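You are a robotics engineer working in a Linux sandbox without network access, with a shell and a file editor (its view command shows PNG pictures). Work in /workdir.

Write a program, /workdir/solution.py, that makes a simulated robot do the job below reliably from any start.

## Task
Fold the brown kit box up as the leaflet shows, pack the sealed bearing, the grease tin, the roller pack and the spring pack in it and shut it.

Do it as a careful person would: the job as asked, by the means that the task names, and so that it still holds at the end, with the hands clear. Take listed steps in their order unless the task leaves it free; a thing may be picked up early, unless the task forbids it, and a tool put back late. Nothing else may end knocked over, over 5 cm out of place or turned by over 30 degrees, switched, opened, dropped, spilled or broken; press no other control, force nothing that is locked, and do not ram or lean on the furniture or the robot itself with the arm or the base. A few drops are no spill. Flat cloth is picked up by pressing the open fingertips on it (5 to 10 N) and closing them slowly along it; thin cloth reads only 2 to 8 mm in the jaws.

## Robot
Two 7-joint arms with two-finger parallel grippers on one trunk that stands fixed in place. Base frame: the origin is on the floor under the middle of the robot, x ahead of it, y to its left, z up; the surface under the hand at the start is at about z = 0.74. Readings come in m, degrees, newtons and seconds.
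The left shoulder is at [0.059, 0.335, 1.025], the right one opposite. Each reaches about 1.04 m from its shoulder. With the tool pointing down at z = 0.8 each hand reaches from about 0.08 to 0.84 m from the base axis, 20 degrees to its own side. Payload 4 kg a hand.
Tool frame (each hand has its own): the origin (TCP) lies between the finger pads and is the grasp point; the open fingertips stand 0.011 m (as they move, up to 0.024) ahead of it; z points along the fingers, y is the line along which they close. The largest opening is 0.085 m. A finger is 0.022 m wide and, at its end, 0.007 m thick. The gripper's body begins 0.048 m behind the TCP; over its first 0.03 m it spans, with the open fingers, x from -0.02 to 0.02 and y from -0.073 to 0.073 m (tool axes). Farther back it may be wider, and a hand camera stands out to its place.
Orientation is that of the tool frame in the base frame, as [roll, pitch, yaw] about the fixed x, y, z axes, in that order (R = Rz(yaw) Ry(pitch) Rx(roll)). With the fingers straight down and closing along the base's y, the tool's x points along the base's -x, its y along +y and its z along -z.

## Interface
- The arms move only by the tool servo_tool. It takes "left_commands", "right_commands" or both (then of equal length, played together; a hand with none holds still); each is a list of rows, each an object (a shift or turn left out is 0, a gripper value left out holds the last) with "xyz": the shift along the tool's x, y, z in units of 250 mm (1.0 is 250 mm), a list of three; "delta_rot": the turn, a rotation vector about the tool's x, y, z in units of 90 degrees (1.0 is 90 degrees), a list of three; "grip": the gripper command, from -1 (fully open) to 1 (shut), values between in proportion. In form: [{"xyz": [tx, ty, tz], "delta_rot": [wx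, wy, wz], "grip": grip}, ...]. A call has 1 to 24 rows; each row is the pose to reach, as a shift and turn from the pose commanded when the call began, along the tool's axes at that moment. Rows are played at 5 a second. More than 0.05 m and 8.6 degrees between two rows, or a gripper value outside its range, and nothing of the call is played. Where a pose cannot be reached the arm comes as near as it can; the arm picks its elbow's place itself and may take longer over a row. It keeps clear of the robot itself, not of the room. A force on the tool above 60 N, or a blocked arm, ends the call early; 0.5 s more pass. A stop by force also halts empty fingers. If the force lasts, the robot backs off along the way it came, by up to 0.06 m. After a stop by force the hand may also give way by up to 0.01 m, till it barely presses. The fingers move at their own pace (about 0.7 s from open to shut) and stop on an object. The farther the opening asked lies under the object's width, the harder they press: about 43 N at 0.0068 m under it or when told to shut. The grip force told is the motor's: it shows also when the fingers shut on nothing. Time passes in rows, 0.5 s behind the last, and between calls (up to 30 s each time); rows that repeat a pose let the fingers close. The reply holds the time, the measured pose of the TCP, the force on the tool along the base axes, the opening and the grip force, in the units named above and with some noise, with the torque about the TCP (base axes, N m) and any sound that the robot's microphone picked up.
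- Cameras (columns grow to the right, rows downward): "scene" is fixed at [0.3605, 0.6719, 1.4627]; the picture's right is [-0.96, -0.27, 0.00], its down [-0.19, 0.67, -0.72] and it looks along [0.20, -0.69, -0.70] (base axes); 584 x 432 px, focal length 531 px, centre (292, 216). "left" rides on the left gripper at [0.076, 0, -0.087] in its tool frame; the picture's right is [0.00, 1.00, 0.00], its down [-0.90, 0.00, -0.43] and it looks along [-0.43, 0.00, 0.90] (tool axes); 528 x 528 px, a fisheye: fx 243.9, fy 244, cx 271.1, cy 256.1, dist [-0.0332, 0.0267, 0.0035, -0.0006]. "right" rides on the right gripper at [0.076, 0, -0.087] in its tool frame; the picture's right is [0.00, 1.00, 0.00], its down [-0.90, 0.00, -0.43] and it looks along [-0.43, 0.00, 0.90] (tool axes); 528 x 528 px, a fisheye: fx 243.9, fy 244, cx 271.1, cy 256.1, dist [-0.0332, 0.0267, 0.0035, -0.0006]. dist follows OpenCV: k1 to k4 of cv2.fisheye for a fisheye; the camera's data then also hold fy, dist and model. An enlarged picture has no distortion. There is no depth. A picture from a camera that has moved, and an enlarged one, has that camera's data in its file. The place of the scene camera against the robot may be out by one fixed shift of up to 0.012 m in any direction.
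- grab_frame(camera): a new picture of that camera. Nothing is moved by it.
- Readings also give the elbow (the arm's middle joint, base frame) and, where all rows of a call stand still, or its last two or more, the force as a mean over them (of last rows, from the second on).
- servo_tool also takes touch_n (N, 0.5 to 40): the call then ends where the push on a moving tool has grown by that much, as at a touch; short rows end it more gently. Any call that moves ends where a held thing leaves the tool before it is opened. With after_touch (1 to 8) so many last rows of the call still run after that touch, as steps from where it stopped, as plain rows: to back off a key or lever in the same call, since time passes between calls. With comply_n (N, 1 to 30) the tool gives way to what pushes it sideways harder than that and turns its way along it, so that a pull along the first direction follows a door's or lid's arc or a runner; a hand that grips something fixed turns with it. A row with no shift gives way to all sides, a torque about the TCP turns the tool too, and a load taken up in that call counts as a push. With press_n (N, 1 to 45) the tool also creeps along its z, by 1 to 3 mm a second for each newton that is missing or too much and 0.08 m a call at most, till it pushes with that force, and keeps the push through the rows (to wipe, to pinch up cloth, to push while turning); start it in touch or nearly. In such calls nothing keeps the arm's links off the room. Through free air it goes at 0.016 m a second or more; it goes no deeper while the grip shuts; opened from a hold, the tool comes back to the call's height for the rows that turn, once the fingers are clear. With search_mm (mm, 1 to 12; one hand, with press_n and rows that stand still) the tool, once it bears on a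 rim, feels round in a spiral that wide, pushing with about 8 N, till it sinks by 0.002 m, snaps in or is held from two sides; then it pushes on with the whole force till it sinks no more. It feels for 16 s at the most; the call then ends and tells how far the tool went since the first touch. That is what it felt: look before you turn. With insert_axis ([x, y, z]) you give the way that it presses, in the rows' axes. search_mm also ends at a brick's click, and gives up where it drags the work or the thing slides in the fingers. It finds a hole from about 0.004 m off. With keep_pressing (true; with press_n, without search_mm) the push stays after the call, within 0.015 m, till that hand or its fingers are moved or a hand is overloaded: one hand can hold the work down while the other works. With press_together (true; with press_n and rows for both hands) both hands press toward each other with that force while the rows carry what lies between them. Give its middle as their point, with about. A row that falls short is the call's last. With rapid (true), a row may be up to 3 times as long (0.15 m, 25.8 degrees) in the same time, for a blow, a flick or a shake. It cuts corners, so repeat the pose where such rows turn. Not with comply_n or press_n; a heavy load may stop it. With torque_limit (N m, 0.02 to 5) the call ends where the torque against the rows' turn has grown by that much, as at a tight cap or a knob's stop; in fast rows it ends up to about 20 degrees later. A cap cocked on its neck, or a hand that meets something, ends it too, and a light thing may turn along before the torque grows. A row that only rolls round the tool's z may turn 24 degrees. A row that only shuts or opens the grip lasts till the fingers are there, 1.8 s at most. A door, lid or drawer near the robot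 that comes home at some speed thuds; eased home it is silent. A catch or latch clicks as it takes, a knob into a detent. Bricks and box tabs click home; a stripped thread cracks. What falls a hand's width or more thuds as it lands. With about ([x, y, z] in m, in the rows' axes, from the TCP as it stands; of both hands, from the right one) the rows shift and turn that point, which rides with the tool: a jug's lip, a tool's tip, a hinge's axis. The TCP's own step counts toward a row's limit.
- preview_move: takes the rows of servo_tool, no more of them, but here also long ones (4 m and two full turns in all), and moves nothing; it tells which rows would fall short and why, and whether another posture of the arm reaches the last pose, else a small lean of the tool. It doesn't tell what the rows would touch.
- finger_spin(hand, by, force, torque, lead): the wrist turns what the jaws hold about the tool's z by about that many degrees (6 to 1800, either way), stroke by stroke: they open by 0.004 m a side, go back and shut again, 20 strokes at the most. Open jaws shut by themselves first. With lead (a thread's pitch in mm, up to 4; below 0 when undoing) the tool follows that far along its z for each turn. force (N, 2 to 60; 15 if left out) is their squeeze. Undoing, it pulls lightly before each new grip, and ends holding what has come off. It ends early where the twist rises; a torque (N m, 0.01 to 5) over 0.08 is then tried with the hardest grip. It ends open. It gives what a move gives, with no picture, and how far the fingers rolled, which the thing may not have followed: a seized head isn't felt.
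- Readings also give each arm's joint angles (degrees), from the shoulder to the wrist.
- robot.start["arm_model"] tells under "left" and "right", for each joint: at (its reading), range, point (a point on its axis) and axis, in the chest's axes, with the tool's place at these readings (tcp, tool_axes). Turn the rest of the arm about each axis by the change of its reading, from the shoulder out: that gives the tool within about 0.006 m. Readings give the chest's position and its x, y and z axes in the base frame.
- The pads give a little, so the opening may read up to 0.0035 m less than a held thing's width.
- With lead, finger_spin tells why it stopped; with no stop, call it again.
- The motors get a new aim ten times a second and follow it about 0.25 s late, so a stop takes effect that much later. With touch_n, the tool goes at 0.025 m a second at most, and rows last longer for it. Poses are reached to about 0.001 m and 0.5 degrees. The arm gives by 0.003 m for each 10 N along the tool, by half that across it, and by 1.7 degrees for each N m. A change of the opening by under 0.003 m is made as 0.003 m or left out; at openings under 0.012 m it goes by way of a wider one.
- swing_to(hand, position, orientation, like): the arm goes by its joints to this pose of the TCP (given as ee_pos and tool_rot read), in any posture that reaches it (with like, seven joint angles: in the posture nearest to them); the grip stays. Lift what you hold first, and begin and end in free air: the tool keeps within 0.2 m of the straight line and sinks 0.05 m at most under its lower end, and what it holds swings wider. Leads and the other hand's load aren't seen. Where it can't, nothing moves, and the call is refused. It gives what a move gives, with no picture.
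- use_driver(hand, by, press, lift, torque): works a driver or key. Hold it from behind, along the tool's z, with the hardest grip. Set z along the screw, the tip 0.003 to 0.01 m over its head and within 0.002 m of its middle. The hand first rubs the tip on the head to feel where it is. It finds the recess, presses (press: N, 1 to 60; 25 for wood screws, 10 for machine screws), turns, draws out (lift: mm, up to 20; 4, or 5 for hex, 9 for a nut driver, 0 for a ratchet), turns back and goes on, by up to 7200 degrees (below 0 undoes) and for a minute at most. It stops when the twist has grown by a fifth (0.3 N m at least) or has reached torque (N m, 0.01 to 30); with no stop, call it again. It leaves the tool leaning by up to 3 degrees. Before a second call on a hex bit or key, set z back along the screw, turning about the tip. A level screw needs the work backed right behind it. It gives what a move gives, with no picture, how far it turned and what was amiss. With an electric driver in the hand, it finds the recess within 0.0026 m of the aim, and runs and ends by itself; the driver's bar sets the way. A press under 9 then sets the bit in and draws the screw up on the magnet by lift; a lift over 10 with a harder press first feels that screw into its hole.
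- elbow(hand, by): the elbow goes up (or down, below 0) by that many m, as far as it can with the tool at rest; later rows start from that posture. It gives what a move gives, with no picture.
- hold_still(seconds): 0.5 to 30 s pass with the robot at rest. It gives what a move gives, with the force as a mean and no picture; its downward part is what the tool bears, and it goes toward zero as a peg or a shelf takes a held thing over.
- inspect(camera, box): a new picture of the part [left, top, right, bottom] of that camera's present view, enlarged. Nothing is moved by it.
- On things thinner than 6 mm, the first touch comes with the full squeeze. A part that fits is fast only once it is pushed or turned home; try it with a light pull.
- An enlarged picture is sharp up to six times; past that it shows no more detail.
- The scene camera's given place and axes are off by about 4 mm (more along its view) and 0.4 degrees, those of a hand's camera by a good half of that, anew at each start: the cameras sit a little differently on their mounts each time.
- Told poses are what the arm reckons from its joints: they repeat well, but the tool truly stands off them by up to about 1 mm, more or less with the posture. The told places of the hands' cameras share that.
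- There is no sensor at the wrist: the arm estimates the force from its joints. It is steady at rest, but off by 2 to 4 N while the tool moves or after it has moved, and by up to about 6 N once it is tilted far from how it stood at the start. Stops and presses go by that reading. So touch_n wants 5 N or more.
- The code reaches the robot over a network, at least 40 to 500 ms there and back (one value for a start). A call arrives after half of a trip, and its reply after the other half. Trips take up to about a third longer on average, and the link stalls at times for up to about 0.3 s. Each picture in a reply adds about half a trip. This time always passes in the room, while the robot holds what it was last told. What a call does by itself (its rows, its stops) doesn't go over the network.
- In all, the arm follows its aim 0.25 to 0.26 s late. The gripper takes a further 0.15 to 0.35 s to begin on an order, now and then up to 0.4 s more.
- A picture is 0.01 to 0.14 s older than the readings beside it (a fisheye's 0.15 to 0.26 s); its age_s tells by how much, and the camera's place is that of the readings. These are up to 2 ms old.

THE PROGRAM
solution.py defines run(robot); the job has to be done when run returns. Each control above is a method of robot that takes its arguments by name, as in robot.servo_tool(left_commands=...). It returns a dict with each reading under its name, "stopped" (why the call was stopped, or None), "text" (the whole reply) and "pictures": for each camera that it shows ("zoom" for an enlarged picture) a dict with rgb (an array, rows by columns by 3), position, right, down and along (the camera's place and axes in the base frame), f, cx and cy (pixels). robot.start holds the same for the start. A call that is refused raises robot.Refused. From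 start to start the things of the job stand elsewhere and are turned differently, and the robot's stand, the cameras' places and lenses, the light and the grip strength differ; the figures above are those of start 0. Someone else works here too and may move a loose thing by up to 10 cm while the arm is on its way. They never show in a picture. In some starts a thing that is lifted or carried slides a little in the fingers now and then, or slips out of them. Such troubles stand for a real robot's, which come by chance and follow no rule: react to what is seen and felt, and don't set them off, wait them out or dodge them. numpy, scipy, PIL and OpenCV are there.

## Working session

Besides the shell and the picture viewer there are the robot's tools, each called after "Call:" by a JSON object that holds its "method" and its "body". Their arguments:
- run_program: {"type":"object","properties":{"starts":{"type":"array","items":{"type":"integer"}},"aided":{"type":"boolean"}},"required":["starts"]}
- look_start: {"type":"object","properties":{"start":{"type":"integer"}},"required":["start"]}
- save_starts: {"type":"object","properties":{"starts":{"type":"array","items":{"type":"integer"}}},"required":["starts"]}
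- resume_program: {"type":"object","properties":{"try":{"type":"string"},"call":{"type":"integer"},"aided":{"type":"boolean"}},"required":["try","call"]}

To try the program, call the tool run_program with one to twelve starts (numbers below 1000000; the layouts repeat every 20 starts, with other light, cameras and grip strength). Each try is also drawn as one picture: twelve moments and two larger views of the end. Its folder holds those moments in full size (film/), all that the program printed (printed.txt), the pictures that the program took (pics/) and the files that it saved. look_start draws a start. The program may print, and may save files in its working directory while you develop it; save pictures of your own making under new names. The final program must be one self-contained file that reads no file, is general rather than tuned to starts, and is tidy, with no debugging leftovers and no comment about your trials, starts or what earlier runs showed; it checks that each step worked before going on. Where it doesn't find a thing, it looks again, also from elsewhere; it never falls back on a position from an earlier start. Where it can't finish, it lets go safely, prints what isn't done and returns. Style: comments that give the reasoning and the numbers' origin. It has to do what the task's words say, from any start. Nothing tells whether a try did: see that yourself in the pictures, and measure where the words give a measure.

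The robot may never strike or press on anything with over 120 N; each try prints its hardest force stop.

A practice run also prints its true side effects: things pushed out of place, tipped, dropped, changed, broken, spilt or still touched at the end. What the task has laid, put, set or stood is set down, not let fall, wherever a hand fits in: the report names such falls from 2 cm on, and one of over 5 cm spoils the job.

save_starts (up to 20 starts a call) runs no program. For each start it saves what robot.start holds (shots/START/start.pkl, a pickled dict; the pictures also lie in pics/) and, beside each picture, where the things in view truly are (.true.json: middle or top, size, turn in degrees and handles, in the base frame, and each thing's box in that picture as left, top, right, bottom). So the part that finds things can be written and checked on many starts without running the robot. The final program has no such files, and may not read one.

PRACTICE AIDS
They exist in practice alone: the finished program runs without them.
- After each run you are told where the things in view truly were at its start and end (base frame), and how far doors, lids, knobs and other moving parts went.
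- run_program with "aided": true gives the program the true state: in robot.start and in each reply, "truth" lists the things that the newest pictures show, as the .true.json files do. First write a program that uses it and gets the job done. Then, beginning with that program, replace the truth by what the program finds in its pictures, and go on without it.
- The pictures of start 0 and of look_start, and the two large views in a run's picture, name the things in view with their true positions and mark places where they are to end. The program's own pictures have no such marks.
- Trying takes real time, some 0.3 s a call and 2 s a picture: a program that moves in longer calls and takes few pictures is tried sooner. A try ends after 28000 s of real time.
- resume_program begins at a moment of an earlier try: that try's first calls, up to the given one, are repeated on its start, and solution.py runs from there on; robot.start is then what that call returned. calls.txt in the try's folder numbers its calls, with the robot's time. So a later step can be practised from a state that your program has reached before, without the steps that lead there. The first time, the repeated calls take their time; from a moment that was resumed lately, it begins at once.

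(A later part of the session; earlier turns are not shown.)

```bash
cd /workdir; cat p2_see.py p3_bench.py
```

```text
# ------------------------------------------------------------------ pictures

OWN_HAND = np.array([(171, 285), (371, 285), (528, 460), (528, 528), (0, 528), (0, 470)], np.int32)


class Picture:
    """A hand camera's picture: its geometry, and which pixels show bench and which card."""

    def __init__(self, data, mount):
        self.data = data
        self.mount = mount              # the camera's error on its mount: shift, turn
        rgb = cv2.GaussianBlur(data["rgb"].astype(np.float32), (0, 0), 0.7) + 4
        # Ratios of the colours do not change with shade.  A warm or cool cast shifts red
        # and blue against each other, so their sum still picks out the green bench, and
        # the bench's own tint then serves as the white balance.
        red, blue = np.log(rgb[..., 0] / rgb[..., 1]), np.log(rgb[..., 2] / rgb[..., 1])
        green = (abs(red + blue + 0.23) < 0.1) & (abs(red - blue) < 0.35) & (rgb[..., 1] > 50)
        if green.sum() < 500:
            raise Trouble("the bench is not in sight")
        self.red, self.blue = red - np.median(red[green]), blue - np.median(blue[green])
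        self.light = rgb[..., 1] / np.median(rgb[..., 1][green])
        # Against the bench, grey lies at (0.15, 0.08) and the card at (0.28, -0.16) or beyond.
        self.bench = (self.red < 0.075) & (abs(self.blue) < 0.13) & (self.red > -0.12) & (self.light > 0.3)
        self.card = ((self.red > 0.16) & (self.red < 0.6) & (self.light > 0.25)
                     & (self.blue < 0.12 - 0.75 * self.red) & (self.blue > -0.2 - self.red))
        self.warmth = self.red - 0.5 * self.blue
        # The open gripper fills the picture's lower middle, and the lens's circle cuts its corners.
        self.open_view = cv2.circle(np.zeros(green.shape, np.uint8), (int(data["cx"]), int(data["cy"])), 272, 1, -1)
        self.open_view = cv2.fillPoly(self.open_view, [OWN_HAND], 0) > 0
        # Card in deep shade or glare loses its colour, so such pixels tell nothing.
        self.not_card = self.bench | (self.open_view & (self.warmth < 0.2) & (self.light > 0.4) & (rgb.max(2) < 245))
        self.evidence = self.card.astype(np.float32) - self.not_card

    def place(self, mount=None):
        """The camera's position and its axes (rows: right, down, along)."""
        mount = self.mount if mount is None else mount
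        axes = np.array([self.data[k] for k in ("right", "down", "along")])
        return (np.array(self.data["position"]) * 1000 - BENCH + mount[:3] @ axes,
                Rotation.from_rotvec(mount[3:], degrees=True).as_matrix() @ axes)

    def project(self, points, mount=None):
        """Pixels of world points, by OpenCV's fisheye model."""
        position, axes = self.place(mount)
        c, d = (points - position) @ axes.T, self.data
        r = np.hypot(c[..., 0], c[..., 1]) + 1e-9
        t = np.minimum(np.arctan2(r, c[..., 2]), 1.6)
        k = t * (1 + sum(a * t ** (2 * i + 2) for i, a in enumerate(d["dist"]))) / r
        return np.stack([d["cx"] + d["f"] * k * c[..., 0], d["cy"] + d["fy"] * k * c[..., 1]], -1)

    @staticmethod
    def at(layer, pixels):
        """A layer's values at an array of pixels (rows, columns, 2); 0 outside the picture."""
        return cv2.remap(layer.astype(np.float32, copy=False), pixels.astype(np.float32), None, cv2.INTER_LINEAR)

    def silhouette(self, outlines):
        """The pixels that the given closed outlines (world points) cover."""
        mask = np.zeros(self.card.shape, np.uint8)
        pixels = np.rint(self.project(np.concatenate(outlines)) * 8).astype(np.int32)
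        for polygon in np.split(pixels, np.cumsum([len(o) for o in outlines])[:-1]):
            cv2.fillPoly(mask, [polygon], 1, shift=3)
        return mask


# ------------------------------------------------------------------ the box

CARD = 3.0                              # thickness
SIDE = {1: "far", -1: "near"}
END = {1: "front", -1: "back"}
Panel = namedtuple("Panel", "parent hinge outward outline")


def blank_panels():
    """The kit box's cut, as measured on the flat blank in enlarged pictures: for each panel
    its parent, a point of its crease, the way it lies from there, and its corners."""
    def mirrored(half):
        return half + [(-u, v) for u, v in half[::-1]]

    panels = {
        "floor": (None, (0, 0), (0, 1), mirrored([(81.5, -86.5), (81.5, 86.5)])),
        "front wall": ("floor", (0, 86.5), (0, 1), mirrored([(81.5, 86.5), (81.5, 135.7)])),
        "wall top": ("front wall", (0, 135.7), (0, 1), mirrored([(78, 135.7), (78, 142.5)])),
        "inner wall": ("wall top", (0, 142.5), (0, 1), mirrored(
            [(77.5, 142.5), (75, 188), (62, 188), (60, 191), (30, 191), (28, 188)])),
        "back wall": ("floor", (0, -86.5), (0, -1), mirrored([(81.5, -135.5), (81.5, -86.5)])),
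        "lid": ("back wall", (0, -135.5), (0, -1), mirrored([(77, -298.4), (77, -135.5)])),
        "flap": ("lid", (0, -298.4), (0, -1), mirrored([(60, -338.4), (71, -298.4)])),
    }
    for s, name in SIDE.items():
        def sided(corners):
            return [(s * u, v) for u, v in corners]
        panels[name + " side"] = ("floor", (s * 81.5, 0), (s, 0), sided(
            [(81.5, -83.2), (129.3, -83.2), (129.3, 83.2), (81.5, 83.2)]))
        panels[name + " wing"] = ("lid", (s * 77, 0), (s, 0), sided(
            [(77, -290.5), (117, -275.3), (117, -188), (104, -163.5), (94, -151), (85, -144.5), (77, -143)]))
        for e, end in ((1, 142), (-1, 138.5)):
            panels[f"{name} {END[e]} ear"] = (name + " side", (0, e * 83.2), (0, e), sided(
                [(u, e * v) for u, v in ((83.5, 83.2), (127.7, 83.2), (127.3, 122), (117.5, end), (83.5, end))]))
    return {name: Panel(parent, np.array([*hinge, CARD / 2]), np.array([*outward, 0.0]), np.array(corners, float))
            for name, (parent, hinge, outward, corners) in panels.items()}


def rim(corners, spacing, start=0.0):
    """Points along a closed outline, and the outline's direction at each."""
    corners = np.asarray(corners, float)
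    points, directions = [], []
    for a, b in zip(corners, np.roll(corners, -1, 0)):
        length = np.linalg.norm(b - a)
        n = int(np.ceil(length / spacing))
        points += [a + (b - a) * (i + start) / n for i in range(n)]
        directions += [(b - a) / length] * n
    return np.array(points), np.array(directions)


def with_z(points, z):
    return np.column_stack([points, np.full(len(points), float(z))])


PANELS = blank_panels()
CREASES = [name for name in PANELS if name != "floor"]
POSE = ["x", "y", "yaw"]
BORDERS = {name: rim(panel.outline, 20.0)[0] for name, panel in PANELS.items()}    # the fisheye bends lines
RIMS = {name: rim(panel.outline, 5.0, 0.5) for name, panel in PANELS.items()}


def placements(box):
    """Each panel's rotation and shift from the flat blank into the world.  A box is a
    dict of its x, y and yaw and the angle of every crease."""
    placed = {"floor": (turn(Z, box["yaw"]), np.array([box["x"], box["y"], 0.0]))}
    for name in CREASES:
        panel = PANELS[name]
        R, t = placed[panel.parent]
        fold = turn((panel.outward[1], -panel.outward[0], 0), box[name])
        placed[name] = R @ fold, R @ (panel.hinge - fold @ panel.hinge) + t
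    return placed


def faces(box, heights=(0, CARD)):
    """World outlines of the panels' faces."""
    return [with_z(BORDERS[name], z) @ R.T + t for name, (R, t) in placements(box).items() for z in heights]


def box_height(box):
    return max(face[:, 2].max() for face in faces(box))


def overlap(box, pictures):
    """Card pixels that the box would cover, less those that show something else."""
    outlines = faces(box, (CARD / 2,))
    return sum(float(np.vdot(p.silhouette(outlines), p.evidence)) for p in pictures)


Edges = namedtuple("Edges", "picture panel point pixel normal")


def find_edges(box, picture, reach):
    """Follows the box's expected silhouette and finds, within reach pixels across it,
    where the card ends."""
    mask = picture.silhouette(faces(box))
    panels, points, pixels, normals = [], [], [], []
    for index, (name, (R, t)) in enumerate(placements(box).items()):
        flat, direction = RIMS[name]
        low, high, along = with_z(flat, 0), with_z(flat, CARD), with_z(direction, 0)
        a, b, ahead = (picture.project(q @ R.T + t) for q in (low, high, low + along))
        normal = (ahead - a)[:, ::-1] * (1, -1)
        normal /= np.linalg.norm(normal, axis=1, keepdims=True) + 1e-9
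        # Outward is where the silhouette ends; of the two faces, the outer one makes the edge.
        either = picture.at(mask, (a + b)[:, None] / 2 + np.array([-3.5, 3.5])[:, None] * normal[:, None])
        normal *= np.sign(either[:, :1] - either[:, 1:])
        upper = (((b - a) * normal).sum(1) > 0)[:, None]
        keep = abs(either[:, 0] - either[:, 1]) > 0.9
        panels += [index] * keep.sum()
        points.append(np.where(upper, high, low)[keep])
        pixels.append(np.where(upper, b, a)[keep])
        normals.append(normal[keep])
    panels, (points, pixels, normals) = np.array(panels, int), map(np.concatenate, (points, pixels, normals))
    if not len(panels):
        return Edges(picture, panels, points, pixels, normals)
    steps = np.arange(-reach - 3, reach + 3.1, 0.5)
    line = pixels[:, None] + steps[:, None] * normals[:, None]
    card, other, warmth = (picture.at(layer, line) for layer in (picture.card, picture.not_card, picture.warmth))
    # An edge has card 3 pixels before it and none 3 pixels after it; the steepest fall counts.
    fall = (warmth[:, 4:-8] - warmth[:, 8:-4]) * ((card[:, :-12] > 0.5) & (other[:, 12:] > 0.5))
    best = np.argmax(fall - 0.002 * abs(steps[6:-6]), 1)
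    rows = np.arange(len(best))
    around = warmth[rows[:, None], best[:, None] + np.arange(13)]
    share = (around - around[:, -1:]) / np.maximum(around[:, :1] - around[:, -1:], 0.05)
    offset = steps[best] + 0.5 * (np.clip(share, 0, 1).sum(1) - 0.5)
    ok = fall[rows, best] > 0.1
    return Edges(picture, panels[ok], points[ok], (pixels + offset[:, None] * normals)[ok], normals[ok])


def edge_errors(placed, edges, mount=None):
    """How many pixels the model's edges lie outside those found."""
    R, t = (np.array(part)[edges.panel] for part in zip(*placed.values()))
    world = np.einsum("nij,nj->ni", R, edges.point) + t
    return ((edges.picture.project(world, mount) - edges.pixel) * edges.normal).sum(1)


def climb(score, guess, steps, rounds):
    """Pattern search over the keys of steps, which are halved from round to round."""
    best = score(guess)
    for scale in 0.5 ** np.arange(rounds):
        better = True
        while better:
            better = False
            for key, step in steps.items():
                for way in (1, -1):
                    trial = dict(guess, **{key: guess[key] + way * step * scale})
                    value = score(trial)
                    if value > best + 1:
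                        guess, best, better = trial, value, True
                        break
    return guess


def refine(box, pictures, creases=(), mounts=()):
    """Fits the box's pose, the given creases and camera mounts to the edges in the pictures.
    Returns the box and how many edge points bear it out."""
    keys = POSE + list(creases)
    n = len(keys) + 1
    # What is known beforehand: a crease to 5 degrees, a mount to 2.5 mm and 0.25 degrees.
    spread = np.array([20, 20, 10] + [5] * len(creases) + [0.5] + ([2.5] * 3 + [0.25] * 3) * len(mounts))
    before = np.array([box[k] for k in keys] + [0.5] + [0] * 6 * len(mounts))
    z = np.concatenate([before[:n], *mounts])
    for reach in (7, 3, 2):
        found = [find_edges(box, p, reach) for p in pictures]

        def errors(z):
            placed = placements(dict(box, **dict(zip(keys, z))))
            trial = {id(mount): z[n + 6 * i:n + 6 * i + 6] for i, mount in enumerate(mounts)}
            # z[n - 1]: blur makes the bright card look about half a pixel wider all round.
            return np.concatenate([edge_errors(placed, e, trial.get(id(e.picture.mount))) + z[n - 1]
                                   for e in found] + [(z - before) / spread])

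        fit = least_squares(errors, z, loss="cauchy", f_scale=reach / 4, x_scale=spread, max_nfev=15,
                            bounds=(before - 5 * spread, before + 5 * spread))
        z = fit.x
        box = dict(box, **dict(zip(keys, z)))
        for i, mount in enumerate(mounts):
            mount[:] = z[n + 6 * i:n + 6 * i + 6]
    return box, int((abs(fit.fun[:-len(z)]) < 1).sum())


def misfit(box, pictures):
    """The share of the box's silhouette in which the pictures show bare bench instead."""
    masks = [p.silhouette(faces(box)) > 0 for p in pictures]
    bare = sum(p.bench[m].sum() for p, m in zip(pictures, masks))
    return bare / max(1, bare + sum(p.card[m].sum() for p, m in zip(pictures, masks)))


def track(box, pictures, moved=()):
    """Finds the box again, from where it was; the creases in moved may be at any angle."""
    def score(trial):
        return overlap(trial, pictures)

    expected = box
    for stride in (8, 40):              # the second, wide search is for a box that was pushed away
        for _ in range(2):
            for name in moved:
                # The weak pull toward the expected angle decides where the pictures cannot.
                box = max((dict(box, **{name: a}) for a in [box[name], *range(0, 111, 6)]),
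                          key=lambda trial: score(trial) - abs(trial[name] - expected[name]))
            box = climb(score, box, dict(x=stride, y=stride, yaw=stride / 4), 3 if stride == 8 else 5)
        loose = [name for name in CREASES if name in moved or (5 < box[name] < 85 and name != "wall top")]
        box, support = refine(box, pictures, loose)
        if support > 100 and misfit(box, pictures) < 0.03:
            return box
    return None


# ------------------------------------------------------------------ the bench and the parts

CELL = 4.0                              # of the top view, which covers all that the arms reach
CORNER = np.array([100.0, -700.0])
GRID = np.dstack([*(np.mgrid[:225, :350] * CELL + CORNER[:, None, None]), np.zeros((225, 350))])


def disc(diameter):
    n = int(diameter / CELL) // 2 * 2 + 1
    return cv2.getStructuringElement(cv2.MORPH_ELLIPSE, (n, n))


def opened(mask, diameter):
    """What is left of a top view without its parts narrower than diameter."""
    return cv2.morphologyEx(mask.astype(np.uint8), cv2.MORPH_OPEN, disc(diameter)) > 0


def distance_from(mask):
    """Each cell's distance from a region of the top view, negative inside it."""
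    def to_zero(m):
        return np.minimum(cv2.distanceTransform(m.astype(np.uint8), cv2.DIST_L2, 5), 200)
    return (to_zero(~mask) - to_zero(mask)) * CELL


def look_up(top_view, points):
    cell = np.rint((points[..., :2] - CORNER) / CELL).astype(int)
    return top_view[cell[..., 0].clip(0, GRID.shape[0] - 1), cell[..., 1].clip(0, GRID.shape[1] - 1)]


def top_view(pictures, layer):
    """The cells for which layer(picture) holds in any of the pictures."""
    return np.any([p.at(layer(p), p.project(GRID)) > 0.5 for p in pictures], 0)


def covered(outlines):
    """The cells under the given closed outlines."""
    mask = np.zeros(GRID.shape[:2], np.uint8)
    for outline in outlines:
        cv2.fillPoly(mask, [np.rint((outline[:, 1::-1] - CORNER[::-1]) / CELL).astype(np.int32)], 1)
    return mask > 0


def blobs(mask):
    count, labels = cv2.connectedComponents(mask.astype(np.uint8))
    return [GRID[labels == i][:, :2] for i in range(1, count)]


def find_blank(pictures):
    """The flat blank: the largest patch of card, lid toward either end of its long axis."""
    patches = blobs(opened(top_view(pictures, lambda p: p.card), 40))
    near_bench = distance_from(opened(top_view(pictures, lambda p: p.bench), 30)) < 60
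    if not patches:
        return None
    patch = max(patches, key=lambda cells: look_up(near_bench, cells).sum())
    axis = np.linalg.eigh(np.cov(patch.T))[1][:, 1]
    guesses = []
    for v in (axis, -axis):
        x, y = patch.mean(0) + 60 * v   # the floor's middle lies 60 mm before the blank's
        guess = dict(dict.fromkeys(CREASES, 0.0), x=x, y=y, yaw=np.degrees(np.arctan2(-v[0], v[1])))
        guesses.append(climb(lambda b: overlap(b, pictures), guess, dict(x=16, y=16, yaw=4), 3))
    return max(guesses, key=lambda b: overlap(b, pictures))


# The bearing (52 x 18) and the tin (49 x 20) are handled alike, and so are the two packs.
Kind = namedtuple("Kind", "name outline height width radius")
ROUND = Kind("round part", 25.3 * np.column_stack([cos(np.arange(0, 360, 20)), sin(np.arange(0, 360, 20))]), 19, 50, 26)
PACK = Kind("pack", np.array([(28, 18), (-28, 18), (-28, -18), (28, -18)], float), 22, 36, 33)
Part = namedtuple("Part", "kind x y yaw")


def part_points(part, z):
    return Frame(*part[1:]).world(with_z(part.kind.outline, z))


def on_box(picture, box):
    """The pixels that show card where the box is expected."""
    return picture.card & (cv2.dilate(picture.silhouette(faces(box)), np.ones((5, 5))) > 0)


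def fit_part(spot, pictures, layers):
    """The part whose shape suits what lies near spot best, or None if none does.  The layers
    hold 1 for a foreign thing, -1 for bench or box and 0 where nothing can be told."""
    def windows(part):
        """For each picture, the layer's values on the part's top and on its sides."""
        corners = np.vstack([part_points(part, part.kind.height), part_points(part, 0)])
        for picture, layer in zip(pictures, layers):
            pixels = np.rint(picture.project(corners) * 8).astype(np.int32)
            left, top = np.maximum(pixels.min(0) // 8, 0)
            right, bottom = np.maximum(pixels.max(0) // 8 + 2, 0)
            window, pixels = layer[top:bottom, left:right], pixels - (8 * left, 8 * top)
            if window.size:
                mask = cv2.fillConvexPoly(np.zeros(window.shape, np.uint8), cv2.convexHull(pixels), 1, shift=3)
                cv2.fillConvexPoly(mask, pixels[:len(pixels) // 2], 2, shift=3)
                yield window[mask == 2], window[mask == 1]

    def score(part):
        # Polished sides mirror the bench, so a side that looks bare does not count against.
        return sum(top.sum() + (sides > 0).sum() for top, sides in windows(part))

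    fits = [Part(kind, **climb(lambda t: score(Part(kind, **t)), dict(x=spot[0], y=spot[1], yaw=yaw), steps, 4))
            for kind, yaws, steps in ((ROUND, [0], dict(x=4, y=4)), (PACK, range(0, 180, 45), dict(x=4, y=4, yaw=12)))
            for yaw in yaws]
    part = max(fits, key=score)
    # A part fills its top (but for the bearing's bore), and little of the ground round it.
    wider = part._replace(kind=part.kind._replace(outline=part.kind.outline * 1.5))
    top = np.concatenate([[]] + [top for top, _ in windows(part)])
    own, more = (np.concatenate([[]] + [np.concatenate(both) for both in windows(p)]) > 0 for p in (part, wider))
    if top.sum() > max(100, 0.55 * abs(top).sum()) and more.sum() - own.sum() < 0.4 * (len(more) - len(own)):
        return part
    return None


def find_parts(pictures, box, outline):
    """The parts on the bench or in the box.  All have their tops about 20 mm high, so at that
    height they show in the same place from every side; leads are too thin to fill 36 mm."""
    raised = [face for face in faces(box) if face[:, 2].max() > 15]
    layers = []
    for picture in pictures:
        # The orange pack is redder than card, but for a thin line where it blurs into its label.
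        bare = picture.bench | (on_box(picture, box) & (picture.red < 0.43))
        bare = cv2.morphologyEx(bare.astype(np.uint8), cv2.MORPH_OPEN, np.ones((3, 3))) > 0
        layer = np.where(bare, -1, 1) * picture.silhouette([outline])
        if raised:                      # card that stands up may hide a part
            layer[bare & (picture.silhouette(raised) > 0)] = 0
        layers.append((layer * picture.open_view).astype(np.float32))
    votes = np.array([p.at(layer, p.project(GRID + 20 * Z)) for p, layer in zip(pictures, layers)])
    solid = (votes.max(0) > 0.5) & (votes.min(0) > -0.5)
    filled = cv2.filter2D(solid.astype(np.float32), -1, disc(36) / disc(36).sum())
    parts = []
    for cells in blobs((filled > 0.6) & covered([outline])):
        # Parts that lie close together make one blob, so they are taken off it one by one.
        while 0 < len(cells) * CELL ** 2 < 9000:
            spot = cells[np.argmax(look_up(cv2.blur(filled, (5, 5)), cells))]
            part = fit_part(spot, pictures, layers)
            if part and all(apart(part, other) > 30 for other in parts):
                parts.append(part)
            cells = cells[np.linalg.norm(cells - spot, axis=1) > 42]
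    return parts


class Bench:
    """A top view of the bench: where it ends, and how far each cell is from what stands on it."""

    def __init__(self, pictures, box):
        bare = opened(top_view(pictures, lambda p: p.bench), 8)
        hull = cv2.convexHull(np.argwhere(opened(bare, 30)).astype(np.int32))[:, 0]
        self.outline = with_z(rim(hull * CELL + CORNER, 20.0)[0], 0)
        self.inside = -distance_from(covered([self.outline]))
        taken = (self.inside > 0) & ~bare & ~top_view(pictures, lambda p: on_box(p, box))
        taken &= distance_from(covered(faces(box))) > 10
        # Whatever is broad may be tall, like the leaflet; leads and the like lie flat.
        self.clear_of_tall = distance_from(opened(taken, 80))
        found = [part for part in find_parts(pictures, box, self.outline)
                 if look_up(self.clear_of_tall, np.array(part[1:3])) > 0]
        # The kit has two of each kind; anything else of their size lies farther off.
        found.sort(key=lambda part: np.hypot(part.x - box["x"], part.y - box["y"]))
        self.parts = [part for kind in (PACK, ROUND) for part in [p for p in found if p.kind is kind][:2]]
        taken &= (self.inside > 8) & (distance_from(covered([part_points(part, 0) for part in self.parts])) > 18)
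        self.clear = np.minimum(distance_from(taken), self.clear_of_tall)
```

```bash
cd /workdir; cat dev.py; cat dry2.py; cat lk.py; cat t_plan.py
```

```text
# ================= development hooks =================
import sys as _sys, pickle as _pickle, traceback as _tb, time as _time
_LOG=open('log.txt','w')
def _log(*a): print(*a,file=_LOG,flush=True)
_SHORT={'left side':'far side','right side':'near side','left front ear':'far front ear','right front ear':'near front ear','left back ear':'far back ear','right back ear':'near back ear','lid flap':'flap','left lid wing':'far wing','right lid wing':'near wing'}
_AB={'far side':'Fs','near side':'Ns','far front ear':'Ff','near front ear':'Nf','far back ear':'Fb','near back ear':'Nb','front wall':'F','wall top':'T','inner wall':'I','back wall':'B','lid':'L','flap':'P','far wing':'Fw','near wing':'Nw'}
_AGE={}; _T={}; _LAST={}; _DATA=[]; _J=[]
def _where():
    return '/'.join(f'{f.name}' for f in _tb.extract_stack()[:-2] if f.name not in('run','<lambda>','insist','<module>','_mv','move','_run','<genexpr>','<listcomp>') and f.filename==_where.__code__.co_filename)
class _Robot:
    def __init__(s,r): s.r=r; s.start=r.start; s.Refused=r.Refused; s.n=0
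    def __getattr__(s,k):
        def f(**kw):
            r=getattr(s.r,k)(**kw); s.n+=1
            t=r.get('truth')
            if k=='grab_frame' and t:
                for x in (t if isinstance(t,list) else t['things']):
                    n=x['name'].replace('brown kit box ',''); n=_SHORT.get(n,n); o=_T.get(n)
                    if o and 'centre' in x and 'lead' not in n and 'plug' not in n and 'now' not in x and np.hypot(*(np.array(o['centre'][:2])-x['centre'][:2]))>.012: _log('   moved',n,o['centre'],'->',x['centre'],'tilt',x.get('tilt'))
                    _T[n]=x; _AGE[n]=s.n
            return r
        return f
def _true():
    b=_T.get('brown kit box')
    if not b: return None
    yaw=(b['yaw']%360)-180
    if 'back wall' in _T: a=-np.array(_T['back wall']['axis']); yaw=(yaw+np.degrees(np.arctan2(a[1],a[0])))/2
    return dict(x=b['centre'][0]*1000,y=b['centre'][1]*1000,yaw=yaw,**{k:_T[k]['now'] for k in CREASES if k in _T and _AGE[k]>_J[0].robot.n-8})
_track=track
def track(box,pictures,moved=()):
    t0=_time.process_time(); r=_track(box,pictures,moved); t=_true(); j=_J[0]
    _DATA.append(dict(box=dict(box),moved=list(moved),true=t,where=_where(),pics=[(dict(p.data,rgb=cv2.imencode('.png',p.data['rgb'])[1]),p.mount.copy()) for p in pictures]))
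    o=f"#{len(_DATA)-1} c{j.robot.n} t{j.arms.reply['clock']:.0f} {_where()} "
    if r is None: o+='LOST '; r0=box
    else: r0=r
    o+=f"({r0['x']:.0f},{r0['y']:.0f},{r0['yaw']:.0f}) "
    if t:
        o+=f"err({r0['x']-t['x']:.1f},{r0['y']-t['y']:.1f},{r0['yaw']-t['yaw']:.1f}) "
        for k in CREASES:
            if k not in t and k in moved: o+=f'{_AB[k]}={r0[k]:.0f} '
            if k in t and (k in moved or abs(t[k]-_LAST.get(k,(0,0))[0])>4 or abs(r0[k]-_LAST.get(k,(0,0))[1])>4): o+=f"{_AB[k]}={r0[k]:.0f}/{t[k]:.0f} "; _LAST[k]=(t[k],r0[k])
    else: o+=' '.join(f"{_AB[k]}={r0[k]:.0f}" for k in moved)
    _log(o); return r
_move=Arms.move
def _mv(self,frame,step=35.0,step_turn=7.0,**kw):
    paths={h:[frame.world(p) for p in kw[h]] for h in HANDS if h in kw}; rows=self.cut(paths,step,step_turn); g=999
    for k in range(len(next(iter(rows.values())))):
        (a,ra),(b,rb)=[hand_balls(rows[h][k] if h in rows else self.aim[h]) for h in HANDS]
        g=min(g,(np.linalg.norm(a[:,None]-b,axis=2)-ra[:,None]-rb).min())
    f=[x for x in _tb.extract_stack()[:-1] if x.name not in('move','jaws','lower')][-1]; w=f'{f.name}:{f.lineno}'
    if g<8: _log(f'   GAP {g:.0f} {w}')
    if g<-8: raise Trouble('gap')
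    r=_move(self,frame,step,step_turn,**kw); R=self.reply
    extra=[l for l in R['text'].split('\n') if l and not l.startswith(('stops so','left_','right_','chest','clock','left joints','right joints','truth'))]
    F=_J[0].frame if _J[0].box else WORLD
    print(f"c{_J[0].robot.n} {w}",*[f"{h[0]} p{F.local(self.measured(h).p+self.measured(h).R[:,2]*tip_ahead(self.measured(h).w)).round().astype(int)} lag{(F.R.T@self.lag(h)).round(1)} F{(F.R.T@self.force(h)).round().astype(int)} w{self.measured(h).w:.1f}" for h in paths],R['stopped'] or '',*extra,file=_MOVES,flush=True)
    if R['stopped'] and not(kw.get('carrying') and kw.get('touch') and 'left the' not in R['stopped']): _log('   stop',w,R['stopped'][:70])
    for l in extra:
        if not l.startswith('stopped'): _log('   ',w,l[:110])
    return r
Arms.move=_mv
_MOVES=open('moves.txt','w')
_bp=best_place
def best_place(bench,now,stages):
    p=_bp(bench,now,stages); _log('   place',np.round(p),f'cost {place_cost(bench,now,p,stages):.0f}',[(q.kind.name[0],round(q.x),round(q.y)) for q in bench.parts]); return p
_carry=Worker.carry
def _c(self,part,target,floor=0.0):
    r=_carry(self,part,target,floor); _log('   carry',part.kind.name[0],np.round(part[1:]),'->',np.round(target),r); return r
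Worker.carry=_c
_ji=Job.__init__
def _i(self,robot): _ji(self,robot); _J.append(self)
Job.__init__=_i
_run=run
def run(robot):
    try: _run(_Robot(robot))
    except Exception: _log(_tb.format_exc()); print(_tb.format_exc()[-600:])
    _pickle.dump(_DATA,open('looks.pkl','wb'))
"""kinematic dry run of solution.py (built with dev.py) on the stored layouts"""
import sys,os,glob,pickle,json,traceback,numpy as np,dry
from multiprocessing import Pool
def one(i):
    G={'__name__':'sol'}; src=open('/workdir/solution.py').read().replace("open('log.txt'",f"open('/tmp/log{i}.txt'").replace("open('moves.txt'",f"open('/tmp/moves{i}.txt'").replace("open('looks.pkl'","open('/tmp/looks.pkl'").replace("if g<-8: raise","if 0: raise")
    exec(compile(src,'solution.py','exec'),G); g=type('g',(),G)
    if glob.glob(f'views/{i}.pkl'): D=[d for d in pickle.load(open(f'views/{i}.pkl','rb')) if d['cam']!='scene' and d['tag'] in('start','survey')]
    else: S=pickle.load(open(f'shots/{i}/start.pkl','rb')); D=[dict(cam=h,pic=S['pictures'][h]) for h in g.HANDS]
    P=[g.Picture(d['pic'],np.zeros(6)) for d in D]; box=g.refine(g.find_blank(P),P)[0]; B=g.Bench(P,box); T={}
    for f in glob.glob(f'shots/{i}/pics/*.true.json'):
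        for t in json.load(open(f))['things']: T[t['name']]=t
    B.parts=[g.Part(g.PACK if 'pack' in k else g.ROUND,t['centre'][0]*1000,t['centre'][1]*1000,t['yaw']) for k,t in T.items() if k.split()[0] in('sealed','grease','roller','spring')]
    near=g.distance_from(g.covered([g.part_points(p,0) for p in B.parts]))<45; B.clear=np.where(near,50,B.clear)
    G.update(find_blank=lambda p:box,refine=lambda b,*a,**k:(b,999),misfit=lambda *a:0,track=lambda b,*a:b,Bench=lambda *a:B,find_parts=lambda *a:B.parts)
    g.Worker.pictures=lambda s,h=None:[]
    c=g.Worker.carry
    def carry(s,part,target,floor=0):
        r=c(s,part,target,floor); B.parts=[p._replace(x=target.x,y=target.y,yaw=target.yaw) if p is part else p for p in B.parts]; return r
    g.Worker.carry=carry; m=g.Arms.measured
    def measured(s,h):
        p=m(s,h); f=sys._getframe(1); n=f.f_code.co_name
        if n=='jaws': f=f.f_back; n=f.f_code.co_name
        return p._replace(w={'drag':3,'hold_wall':9.5,'fold_wing':3,'fold_flap':3,'roll_front':9}.get(n) or (f.f_locals['part'].kind.width if n=='carry' else p.w))
    g.Arms.measured=measured
    g.Arms.force=lambda s,h: np.array([0,0,4*max(0,3+11*abs(s.aim[h].R[2,0])+7*abs(s.aim[h].R[2,1])-(s.aim[h].p+s.aim[h].R[:,2]*24)[2])])
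    st=g.Job.seat_tabs
    def seat(s): st(s); s.seated=True
    g.Job.seat_tabs=seat
    class R(dry.Dry):
        def note(s,kind,val):
            st=[f for f in traceback.extract_stack() if f.filename=='solution.py' and f.name not in('move','_mv','f','lower','jaws','<lambda>')]
            if 'leaflet' in kind or 'bench' in kind: return
            k=(kind,f'{st[-1].name}:{st[-1].lineno}');s.issues[k]=max(s.issues.get(k,-1e9),round(val))
    r=R(i); G['run'](r); L=open(f'/tmp/log{i}.txt').read().split('\n')
    return f"{i} t{r.t:.0f} calls {r.calls} "+'; '.join(f'{k[0]}@{k[1]}={v}' for k,v in r.issues.items())+' '.join(sorted({l.strip() for l in L if 'GAP' in l}))
with Pool(2) as p: print('\n'.join(p.map(one,list(map(int,sys.argv[1:])))))
"""helpers to replay saved looks: from lk import *"""
import pickle,glob,sys
exec(''.join(open('/workdir/'+f).read() for f in('p1_core.py','p2_see.py','p3_bench.py','p4_plan.py')))
def looks(run): return pickle.load(open(glob.glob(f'/workdir/runs/{run:03d}_*/looks.pkl')[0],'rb'))
def pics(d): return [Picture(dict(p,rgb=cv2.imdecode(p['rgb'],1)),m) for p,m in d['pics']]
def crop(p,centre,r,size=260,overlay=None,masks=False):
    x,y=p.project(np.array(centre,float)); im=np.ascontiguousarray(p.data['rgb'][...,::-1])
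    if masks: im=np.uint8(p.bench[...,None]*np.array([60,160,60])+p.card[...,None]*np.array([60,140,220]))
    k=size/(2*r); M=np.array([[k,0,size/2-k*x],[0,k,size/2-k*y]]); im=cv2.warpAffine(im,M,(size,size))
    for o in overlay or []: cv2.polylines(im,[np.int32((p.project(o)*k+M[:,2])*8)],True,(255,0,0),1,cv2.LINE_AA,3)
    return im
def save(rows): cv2.imwrite('/workdir/pics/a.png',np.vstack([np.hstack(r) for r in rows]))
exec(''.join(open(f).read() for f in('p1_core.py','p2_see.py','p3_bench.py','p4_plan.py')))
import pickle,json,sys,time,glob
from multiprocessing import Pool
def one(i):
    if glob.glob(f'views/{i}.pkl'): A=[d for d in pickle.load(open(f'views/{i}.pkl','rb')) if d['cam']!='scene']; D=[d for d in A if d['tag'] in('start','survey')]
    else: S=pickle.load(open(f'shots/{i}/start.pkl','rb')); A=D=[dict(cam=h,pic=S['pictures'][h]) for h in HANDS]
    M={h:np.zeros(6) for h in HANDS}; P=[Picture(d['pic'],M[d['cam']]) for d in D]
    box=find_blank(P); box,n=refine(box,P); B=Bench(P,box); now=Frame(box['x'],box['y'],box['yaw']); st=[TRAY_NEEDS,LID_NEEDS]
    t0=time.time(); pl=best_place(B,now,st); t1=time.time()-t0
    g=ground_needed(now,pl,st); W=in_the_way(B.parts,g)
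    o=f'{i} n={len(B.parts)} {np.round(now)} -> {np.round(pl)} cost {place_cost(B,now,pl,st):.0f} park {len(W)} t {t1:.1f}'
    im=np.zeros(GRID.shape,np.uint8); im[B.inside>0]=(90,140,90); im[covered(faces(box))]=(70,110,150); im[covered(faces(dict(box,**pl._asdict())))]=(110,170,230); im[B.clear<0]=(255,255,255); im[B.clear_of_tall<0]=(0,0,255)
    for p in B.parts: im[covered([part_points(p,0)])]=(255,100,0)
    for p in W:
        h='left' if p.y>pl.y else 'right'
        q=parking_spot(B,p,h,np.vstack([g,now.world(st[0].card)])); n=p._replace(x=q[0],y=q[1]); B.parts=[n if k is p else k for k in B.parts]; im[covered([part_points(n,0)])]=(255,255,0); im[covered([part_points(p,0)])]=(255,0,255)
    return o,im[::-1,::-1][30:200,20:]
with Pool(4) as pool: R=pool.map(one,list(map(int,sys.argv[1:])))
ims=[r[1] for r in R]; print('\n'.join(r[0] for r in R))
while len(ims)%4: ims.append(ims[0]*0)
cv2.imwrite('pics/a.png',np.vstack([np.hstack(ims[k:k+4]) for k in range(0,len(ims),4)]))
```

```bash
cd /workdir; cat > /tmp/d.py <<'E'
import glob,json,numpy as np
for i in range(20):
    T={}
    for f in glob.glob(f'shots/{i}/pics/*.true.json'):
        for t in json.load(open(f))['things']: T[t['name']]=t
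    o=[]
    for k,t in T.items():
        if k.split()[0] in('sealed','grease','roller','spring'):
            x,y=np.array(t['centre'][:2])*1000
            o.append(f"{k[:2]}({x:.0f},{y:.0f})d{np.hypot(x-59,abs(y)-335):.0f}")
    print(i,*o)
E
python3 /tmp/d.py; grep -n "carry\|travel" runs/053_*/moves.txt | head -12 | cut -c1-200; grep -n "moved\|carry" runs/053_*/log.txt | head
```

```text
0 se(453,289)d397 gr(546,297)d488 ro(511,-364)d453 sp(629,-353)d570
1 se(492,238)d444 gr(656,216)d609 ro(620,-423)d568 sp(711,-353)d652
2 se(335,273)d283 gr(564,254)d511 ro(705,-345)d646 sp(317,-372)d261
3 se(702,244)d649 gr(433,254)d383 ro(466,-343)d407 sp(612,-391)d556
4 se(307,395)d255 gr(489,473)d452 ro(320,-149)d320 sp(554,-240)d504
5 se(504,393)d449 gr(600,381)d543 ro(469,-178)d439 sp(465,-280)d410
6 se(448,379)d391 gr(733,276)d677 ro(476,-294)d419 sp(422,-210)d384
7 se(368,309)d310 gr(668,300)d610 ro(361,-284)d306 sp(516,-277)d461
8 se(491,392)d436 gr(763,349)d704 ro(446,-204)d409 sp(774,-242)d721
9 se(480,360)d422 gr(704,237)d652 ro(330,-337)d271 sp(518,-227)d472
10 se(623,344)d564 gr(513,323)d454 ro(538,-351)d479 sp(738,-270)d682
11 se(497,286)d441 gr(735,178)d694 ro(653,-383)d596 sp(449,-369)d391
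12 se(473,267)d420 gr(758,261)d703 ro(729,-277)d673 sp(676,-356)d617
13 se(385,380)d329 gr(488,403)d434 ro(548,-274)d493 sp(410,-198)d377
14 se(682,298)d624 gr(448,281)d393 ro(449,-339)d390 sp(406,-148)d394
15 se(514,284)d458 gr(795,276)d738 ro(765,-266)d709 sp(684,-292)d626
16 se(429,268)d376 gr(701,253)d647 ro(440,-363)d382 sp(579,-398)d524
17 se(850,191)d804 gr(558,323)d499 ro(490,-393)d435 sp(686,-403)d631
18 se(327,267)d276 gr(524,300)d466 ro(462,-403)d409 sp(588,-358)d529
19 se(338,393)d285 gr(441,383)d385 ro(670,-181)d630 sp(313,-18)d406
7:c21 carry:978 l p[-197  172  279] lag[ 0.3  1.  -0.1] F[0 0 0] w85.0 
8:c22 travel:986 r p[ -58 -395  150] lag[-0.   0.2 -0.2] F[ 1  0 -1] w52.2 
9:c24 carry:1003 r p[ -58 -398   45] lag[ 0.1  0.6 -0.2] F[2 0 0] w52.2 
10:c25 carry:1004 r p[ -58 -399    5] lag[0.1 0.1 0.1] F[2 2 1] w52.2 
11:c26 carry:1005 r p[ -58 -399    3] lag[0.2 0.1 0.3] F[3 2 0] w36.0 
12:c27 carry:1010 r p[ -59 -399   41] lag[-0.4  0.   0. ] F[ 1  0 -2] w36.0 
13:c28 travel:986 r p[ -54 -473   41] lag[-0.1  0.6  0.2] F[ 2  1 -1] w36.0 
15:c30 carry:1020 r p[ -54 -473    5] lag[-0.2  0.4 -0.1] F[3 2 1] w45.1 
317:c396 carry:978 l p[-154  206  280] lag[-1.   0.5  0.7] F[ 2 -1  0] w85.0 
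318:c397 travel:986 r p[  -8 -434  182] lag[-0.3 -0.2  0.4] F[ 2 -1 -1] w52.5 
319:c399 carry:1003 r p[  -7 -436   47] lag[ 0.8 -0.3  1.7] F[2 0 0] w52.5 
320:c400 carry:1004 r p[  -8 -436    6] lag[-0.3 -0.5  0.6] F[1 0 1] w52.5 
3:   carry p [ 444. -202.   72.] -> [ 432. -280.   72.] True
4:   moved roller pack [0.446, -0.204, 0.751] -> [0.433, -0.277, 0.751] tilt 0
15:   moved brown kit box [0.587, 0.17, 0.741] -> [0.534, 0.143, 0.742] tilt 0
36:   carry p [ 431. -276.   69.] -> [492. 116. -13.] False
37:   moved roller pack [0.433, -0.277, 0.751] -> [0.502, -0.278, 0.751] tilt 0
39:   carry p [ 500. -276.   63.] -> [558. 101. -13.] True
40:   moved roller pack [0.502, -0.278, 0.751] -> [0.56, 0.1, 0.754] tilt 0
43:    carry:1003 right hand out of reach, approached as far as the arm can: row 1 (row 1: joint 1, 4 at its end (1 is at the sh
44:   carry p [ 772. -242.   33.] -> [492. 116. -13.] False
48:    carry:1003 right hand out of reach, approached as far as the arm can: row 1 (row 1: joint 1, 4 at its end (1 is at the sh
```

```bash
cd /workdir; sed -n 320,330p runs/053_*/moves.txt | cut -c1-260; grep -n "reach" runs/053_*/log.txt | cut -c1-330 | head -3; cat dry.py | head -70
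```

```text
c400 carry:1004 r p[  -8 -436    6] lag[-0.3 -0.5  0.6] F[1 0 1] w52.5 
c401 carry:1005 r p[  -8 -436    3] lag[-0.2 -0.5  0.8] F[1 0 1] w26.2 
c402 carry:1006 r p[  -8 -436    6] lag[-0.2 -0.5  0.8] F[1 0 1] w52.5 
c403 rise:858 r p[  -7 -436  183] lag[ 0.1 -0.2  1.2] F[0 0 0] w52.5 
c404 view_from:870 l p[-74  80 259] lag[-0.3  0.1  0.4] F[ 0  2 -1] w85.0 r p[  32 -387  260] lag[0.  1.3 0.6] F[3 1 0] w85.0 
c407 view_from:870 l p[-158   21  291] lag[-0.4  0.7  1.2] F[ 4 -1  1] w85.0 r p[ -69 -370  291] lag[0.6 0.2 1.4] F[2 1 0] w85.0 
c410 carry:978 l p[-153  206  280] lag[-0.   0.6  1. ] F[ 2 -1 -2] w85.0 
c411 travel:986 r p[  61 -419  183] lag[0.2 0.5 1.4] F[-1  0 -2] w52.5 
c413 carry:1003 r p[  61 -421   46] lag[ 0.5 -0.2  0.7] F[1 1 0] w52.5 
c414 carry:1004 r p[  60 -422    6] lag[-0.1 -1.1  1. ] F[ 1 -1  1] w52.5 
c415 carry:1005 r p[  61 -422    4] lag[ 0.3 -1.2  1.5] F[ 2 -1  1] w36.4 
42:    travel:986 right hand out of reach, approached as far as the arm can: row 13 (row 13: joint 1, 4 at its end (1 is at the 
43:    carry:1003 right hand out of reach, approached as far as the arm can: row 1 (row 1: joint 1, 4 at its end (1 is at the sh
45:    rise:858 right hand out of reach, approached as far as the arm can: row 2 (row 2: joint 1, 4 at its end (1 is at the sh
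"""Offline stand-in for the robot: kinematics only."""
import numpy as np, pickle, json, sys, importlib.util, traceback
from scipy.spatial.transform import Rotation as Rot
from lib import world_spheres, gap
def rv(a,t):
    K=np.array([[0,-a[2],a[1]],[a[2],0,-a[0]],[-a[1],a[0],0]]); return np.eye(3)+np.sin(t)*K+(1-np.cos(t))*K@K
class Arm:
    def __init__(s,m,chest):
        s.q0=np.radians(m['at']);s.P=np.array(m['point'])+chest;s.A=np.array(m['axis']);s.A/=np.linalg.norm(s.A,axis=1)[:,None]
        s.t=np.array(m['tcp'])+chest;s.R=Rot.from_matrix(np.array(m['tool_axes']).T).as_matrix();s.lim=np.radians(m['range']);s.q=s.q0.copy()
    def fk(s,q):
        R=np.eye(3);t=np.zeros(3);P=[];A=[]
        for i in range(7):
            p=R@s.P[i]+t;a=R@s.A[i];P.append(p);A.append(a);Q=rv(a,q[i]-s.q0[i]);R=Q@R;t=Q@(t-p)+p
        return R@s.t+t,R@s.R,np.array(P),np.array(A)
    def ik(s,p,R,q=None,n=12,null=0.03):
        q=s.q.copy() if q is None else q.copy()
        for it in range(n):
            t,Rc,P,A=s.fk(q);e=np.r_[p-t,0.3*Rot.from_matrix(R@Rc.T).as_rotvec()]
            J=np.r_[np.cross(A,t-P).T,0.3*A.T];Ji=J.T@np.linalg.inv(J@J.T+1e-4*np.eye(6))
            g=-np.clip(q-(s.lim[:,1]-.35),0,9)*5+np.clip(s.lim[:,0]+.35-q,0,9)*5;g[2]-=q[2]
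            d=Ji@e+(np.eye(7)-Ji@J)@g*null*(it<n-3);d*=min(1,.4/np.abs(d).max());q=np.clip(q+d,s.lim[:,0],s.lim[:,1])
            if it>2 and np.abs(e).max()<2e-4: break
        return q,np.abs(e).max()
class Dry:
    dry=True
    class Refused(Exception): pass
    def __init__(s,i):
        s.i=i;s.start=pickle.load(open(f'shots/{i}/start.pkl','rb'));S=s.start
        s.arm={h:Arm(S['arm_model'][h],np.array(S['chest position'])) for h in('left','right')}
        s.pose={h:[np.array(S[h+'_ee_pos']),Rot.from_euler('xyz',S[h+'_tool_rot'],degrees=True).as_matrix(),-1] for h in s.arm}
        x,y,a=json.load(open('true_poses.json'))[i]
        s.truth=[dict(name='brown kit box',centre=[x,y,.741],yaw=a+180,tilt=0)];s.t=0;s.issues={};s.c=np.array([x,y,.74]);s.a=np.radians(a);s.calls=0
    def reply(s):
        r=dict(stopped=None,text='',clock=round(s.t,1),truth=s.truth,pictures={});s.calls+=1
        for h,(p,R,g) in s.pose.items():
            r.update({h+'_ee_pos':list(p),h+'_tool_rot':list(Rot.from_matrix(R).as_euler('xyz',degrees=True)),h+'_contact_force':[0,0,0],h+'_moment':[0,0,0],h+'_opening':(1-g)*.0425,h+'_joint angles':list(np.degrees(s.arm[h].q)),h+'_grip_force':0})
        return r
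    def note(s,kind,val):
        st=[f for f in traceback.extract_stack() if f.filename.endswith('solution.py') and f.name not in('move','run','swing','press','play')]
        k=(kind,f'{st[0].name}:{st[0].lineno}' if st else 'run');s.issues[k]=max(s.issues.get(k,-1e9),round(val))
    def check(s,h,err):
        q=s.arm[h].q;l=s.arm[h].lim
        if err>.002: s.note(h[0]+' unreached',err*1000)
        m=np.degrees(np.minimum(q-l[:,0],l[:,1]-q))
        if m.min()<6: s.note(h[0]+f' limit j{m.argmin()+1}',6-m.min())
        A,r=world_spheres(*s.pose[h]);u=(A[:,0]-s.c[0])*np.cos(s.a)+(A[:,1]-s.c[1])*np.sin(s.a)
        over=(u+r-(.18+.35*(A[:,2]-.74)))[A[:,2]<1.05]
        if len(over) and over.max()>0: s.note(h[0]+' leaflet',over.max()*1000)
        low=(.745+r-A[:,2])[r>.01].max()
        if low>0 and not any(f.name=='press' for f in traceback.extract_stack()): s.note(h[0]+' bench',low*1000)
        L=[]
        for k in s.arm:
            P=s.arm[k].fk(s.arm[k].q)[2];L.append(np.vstack([np.linspace(P[1],P[3],8),np.linspace(P[3],P[5],8),np.linspace(P[5],P[6],4)]))
        d=np.linalg.norm(L[0][:,None]-L[1][None],axis=2).min()
        if d<.12: s.note('links',(.12-d)*1000)
    def servo_tool(s,**kw):
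        base={h:list(s.pose[h]) for h in s.arm};prev={h:list(s.pose[h]) for h in s.arm}
        n=len(kw.get('left_commands') or kw['right_commands']);assert n<=24
        for i in range(n):
            for h in s.arm:
                if h+'_commands' not in kw: continue
                row=kw[h+'_commands'][i];p,R,_=base[h]
                new=[p+R@np.array(row.get('xyz',[0,0,0]))*.25,R@Rot.from_rotvec(np.array(row.get('delta_rot',[0,0,0]))*90,degrees=True).as_matrix(),row.get('grip',s.pose[h][2])]
                assert np.linalg.norm(new[0]-s.pose[h][0])<=.05 and np.degrees(Rot.from_matrix(s.pose[h][1].T@new[1]).magnitude())<=8.6
                s.pose[h]=new;q,e=s.arm[h].ik(new[0],new[1]);j=np.degrees(np.abs(q-s.arm[h].q)).max();s.arm[h].q=q
                if j>25: s.note(h[0]+' jump',j)
                if i%2==0 or i==n-1: s.check(h,e)
        s.t+=n*.2+.7;return s.reply()
    def swing_to(s,hand,position,orientation,like=None):
```

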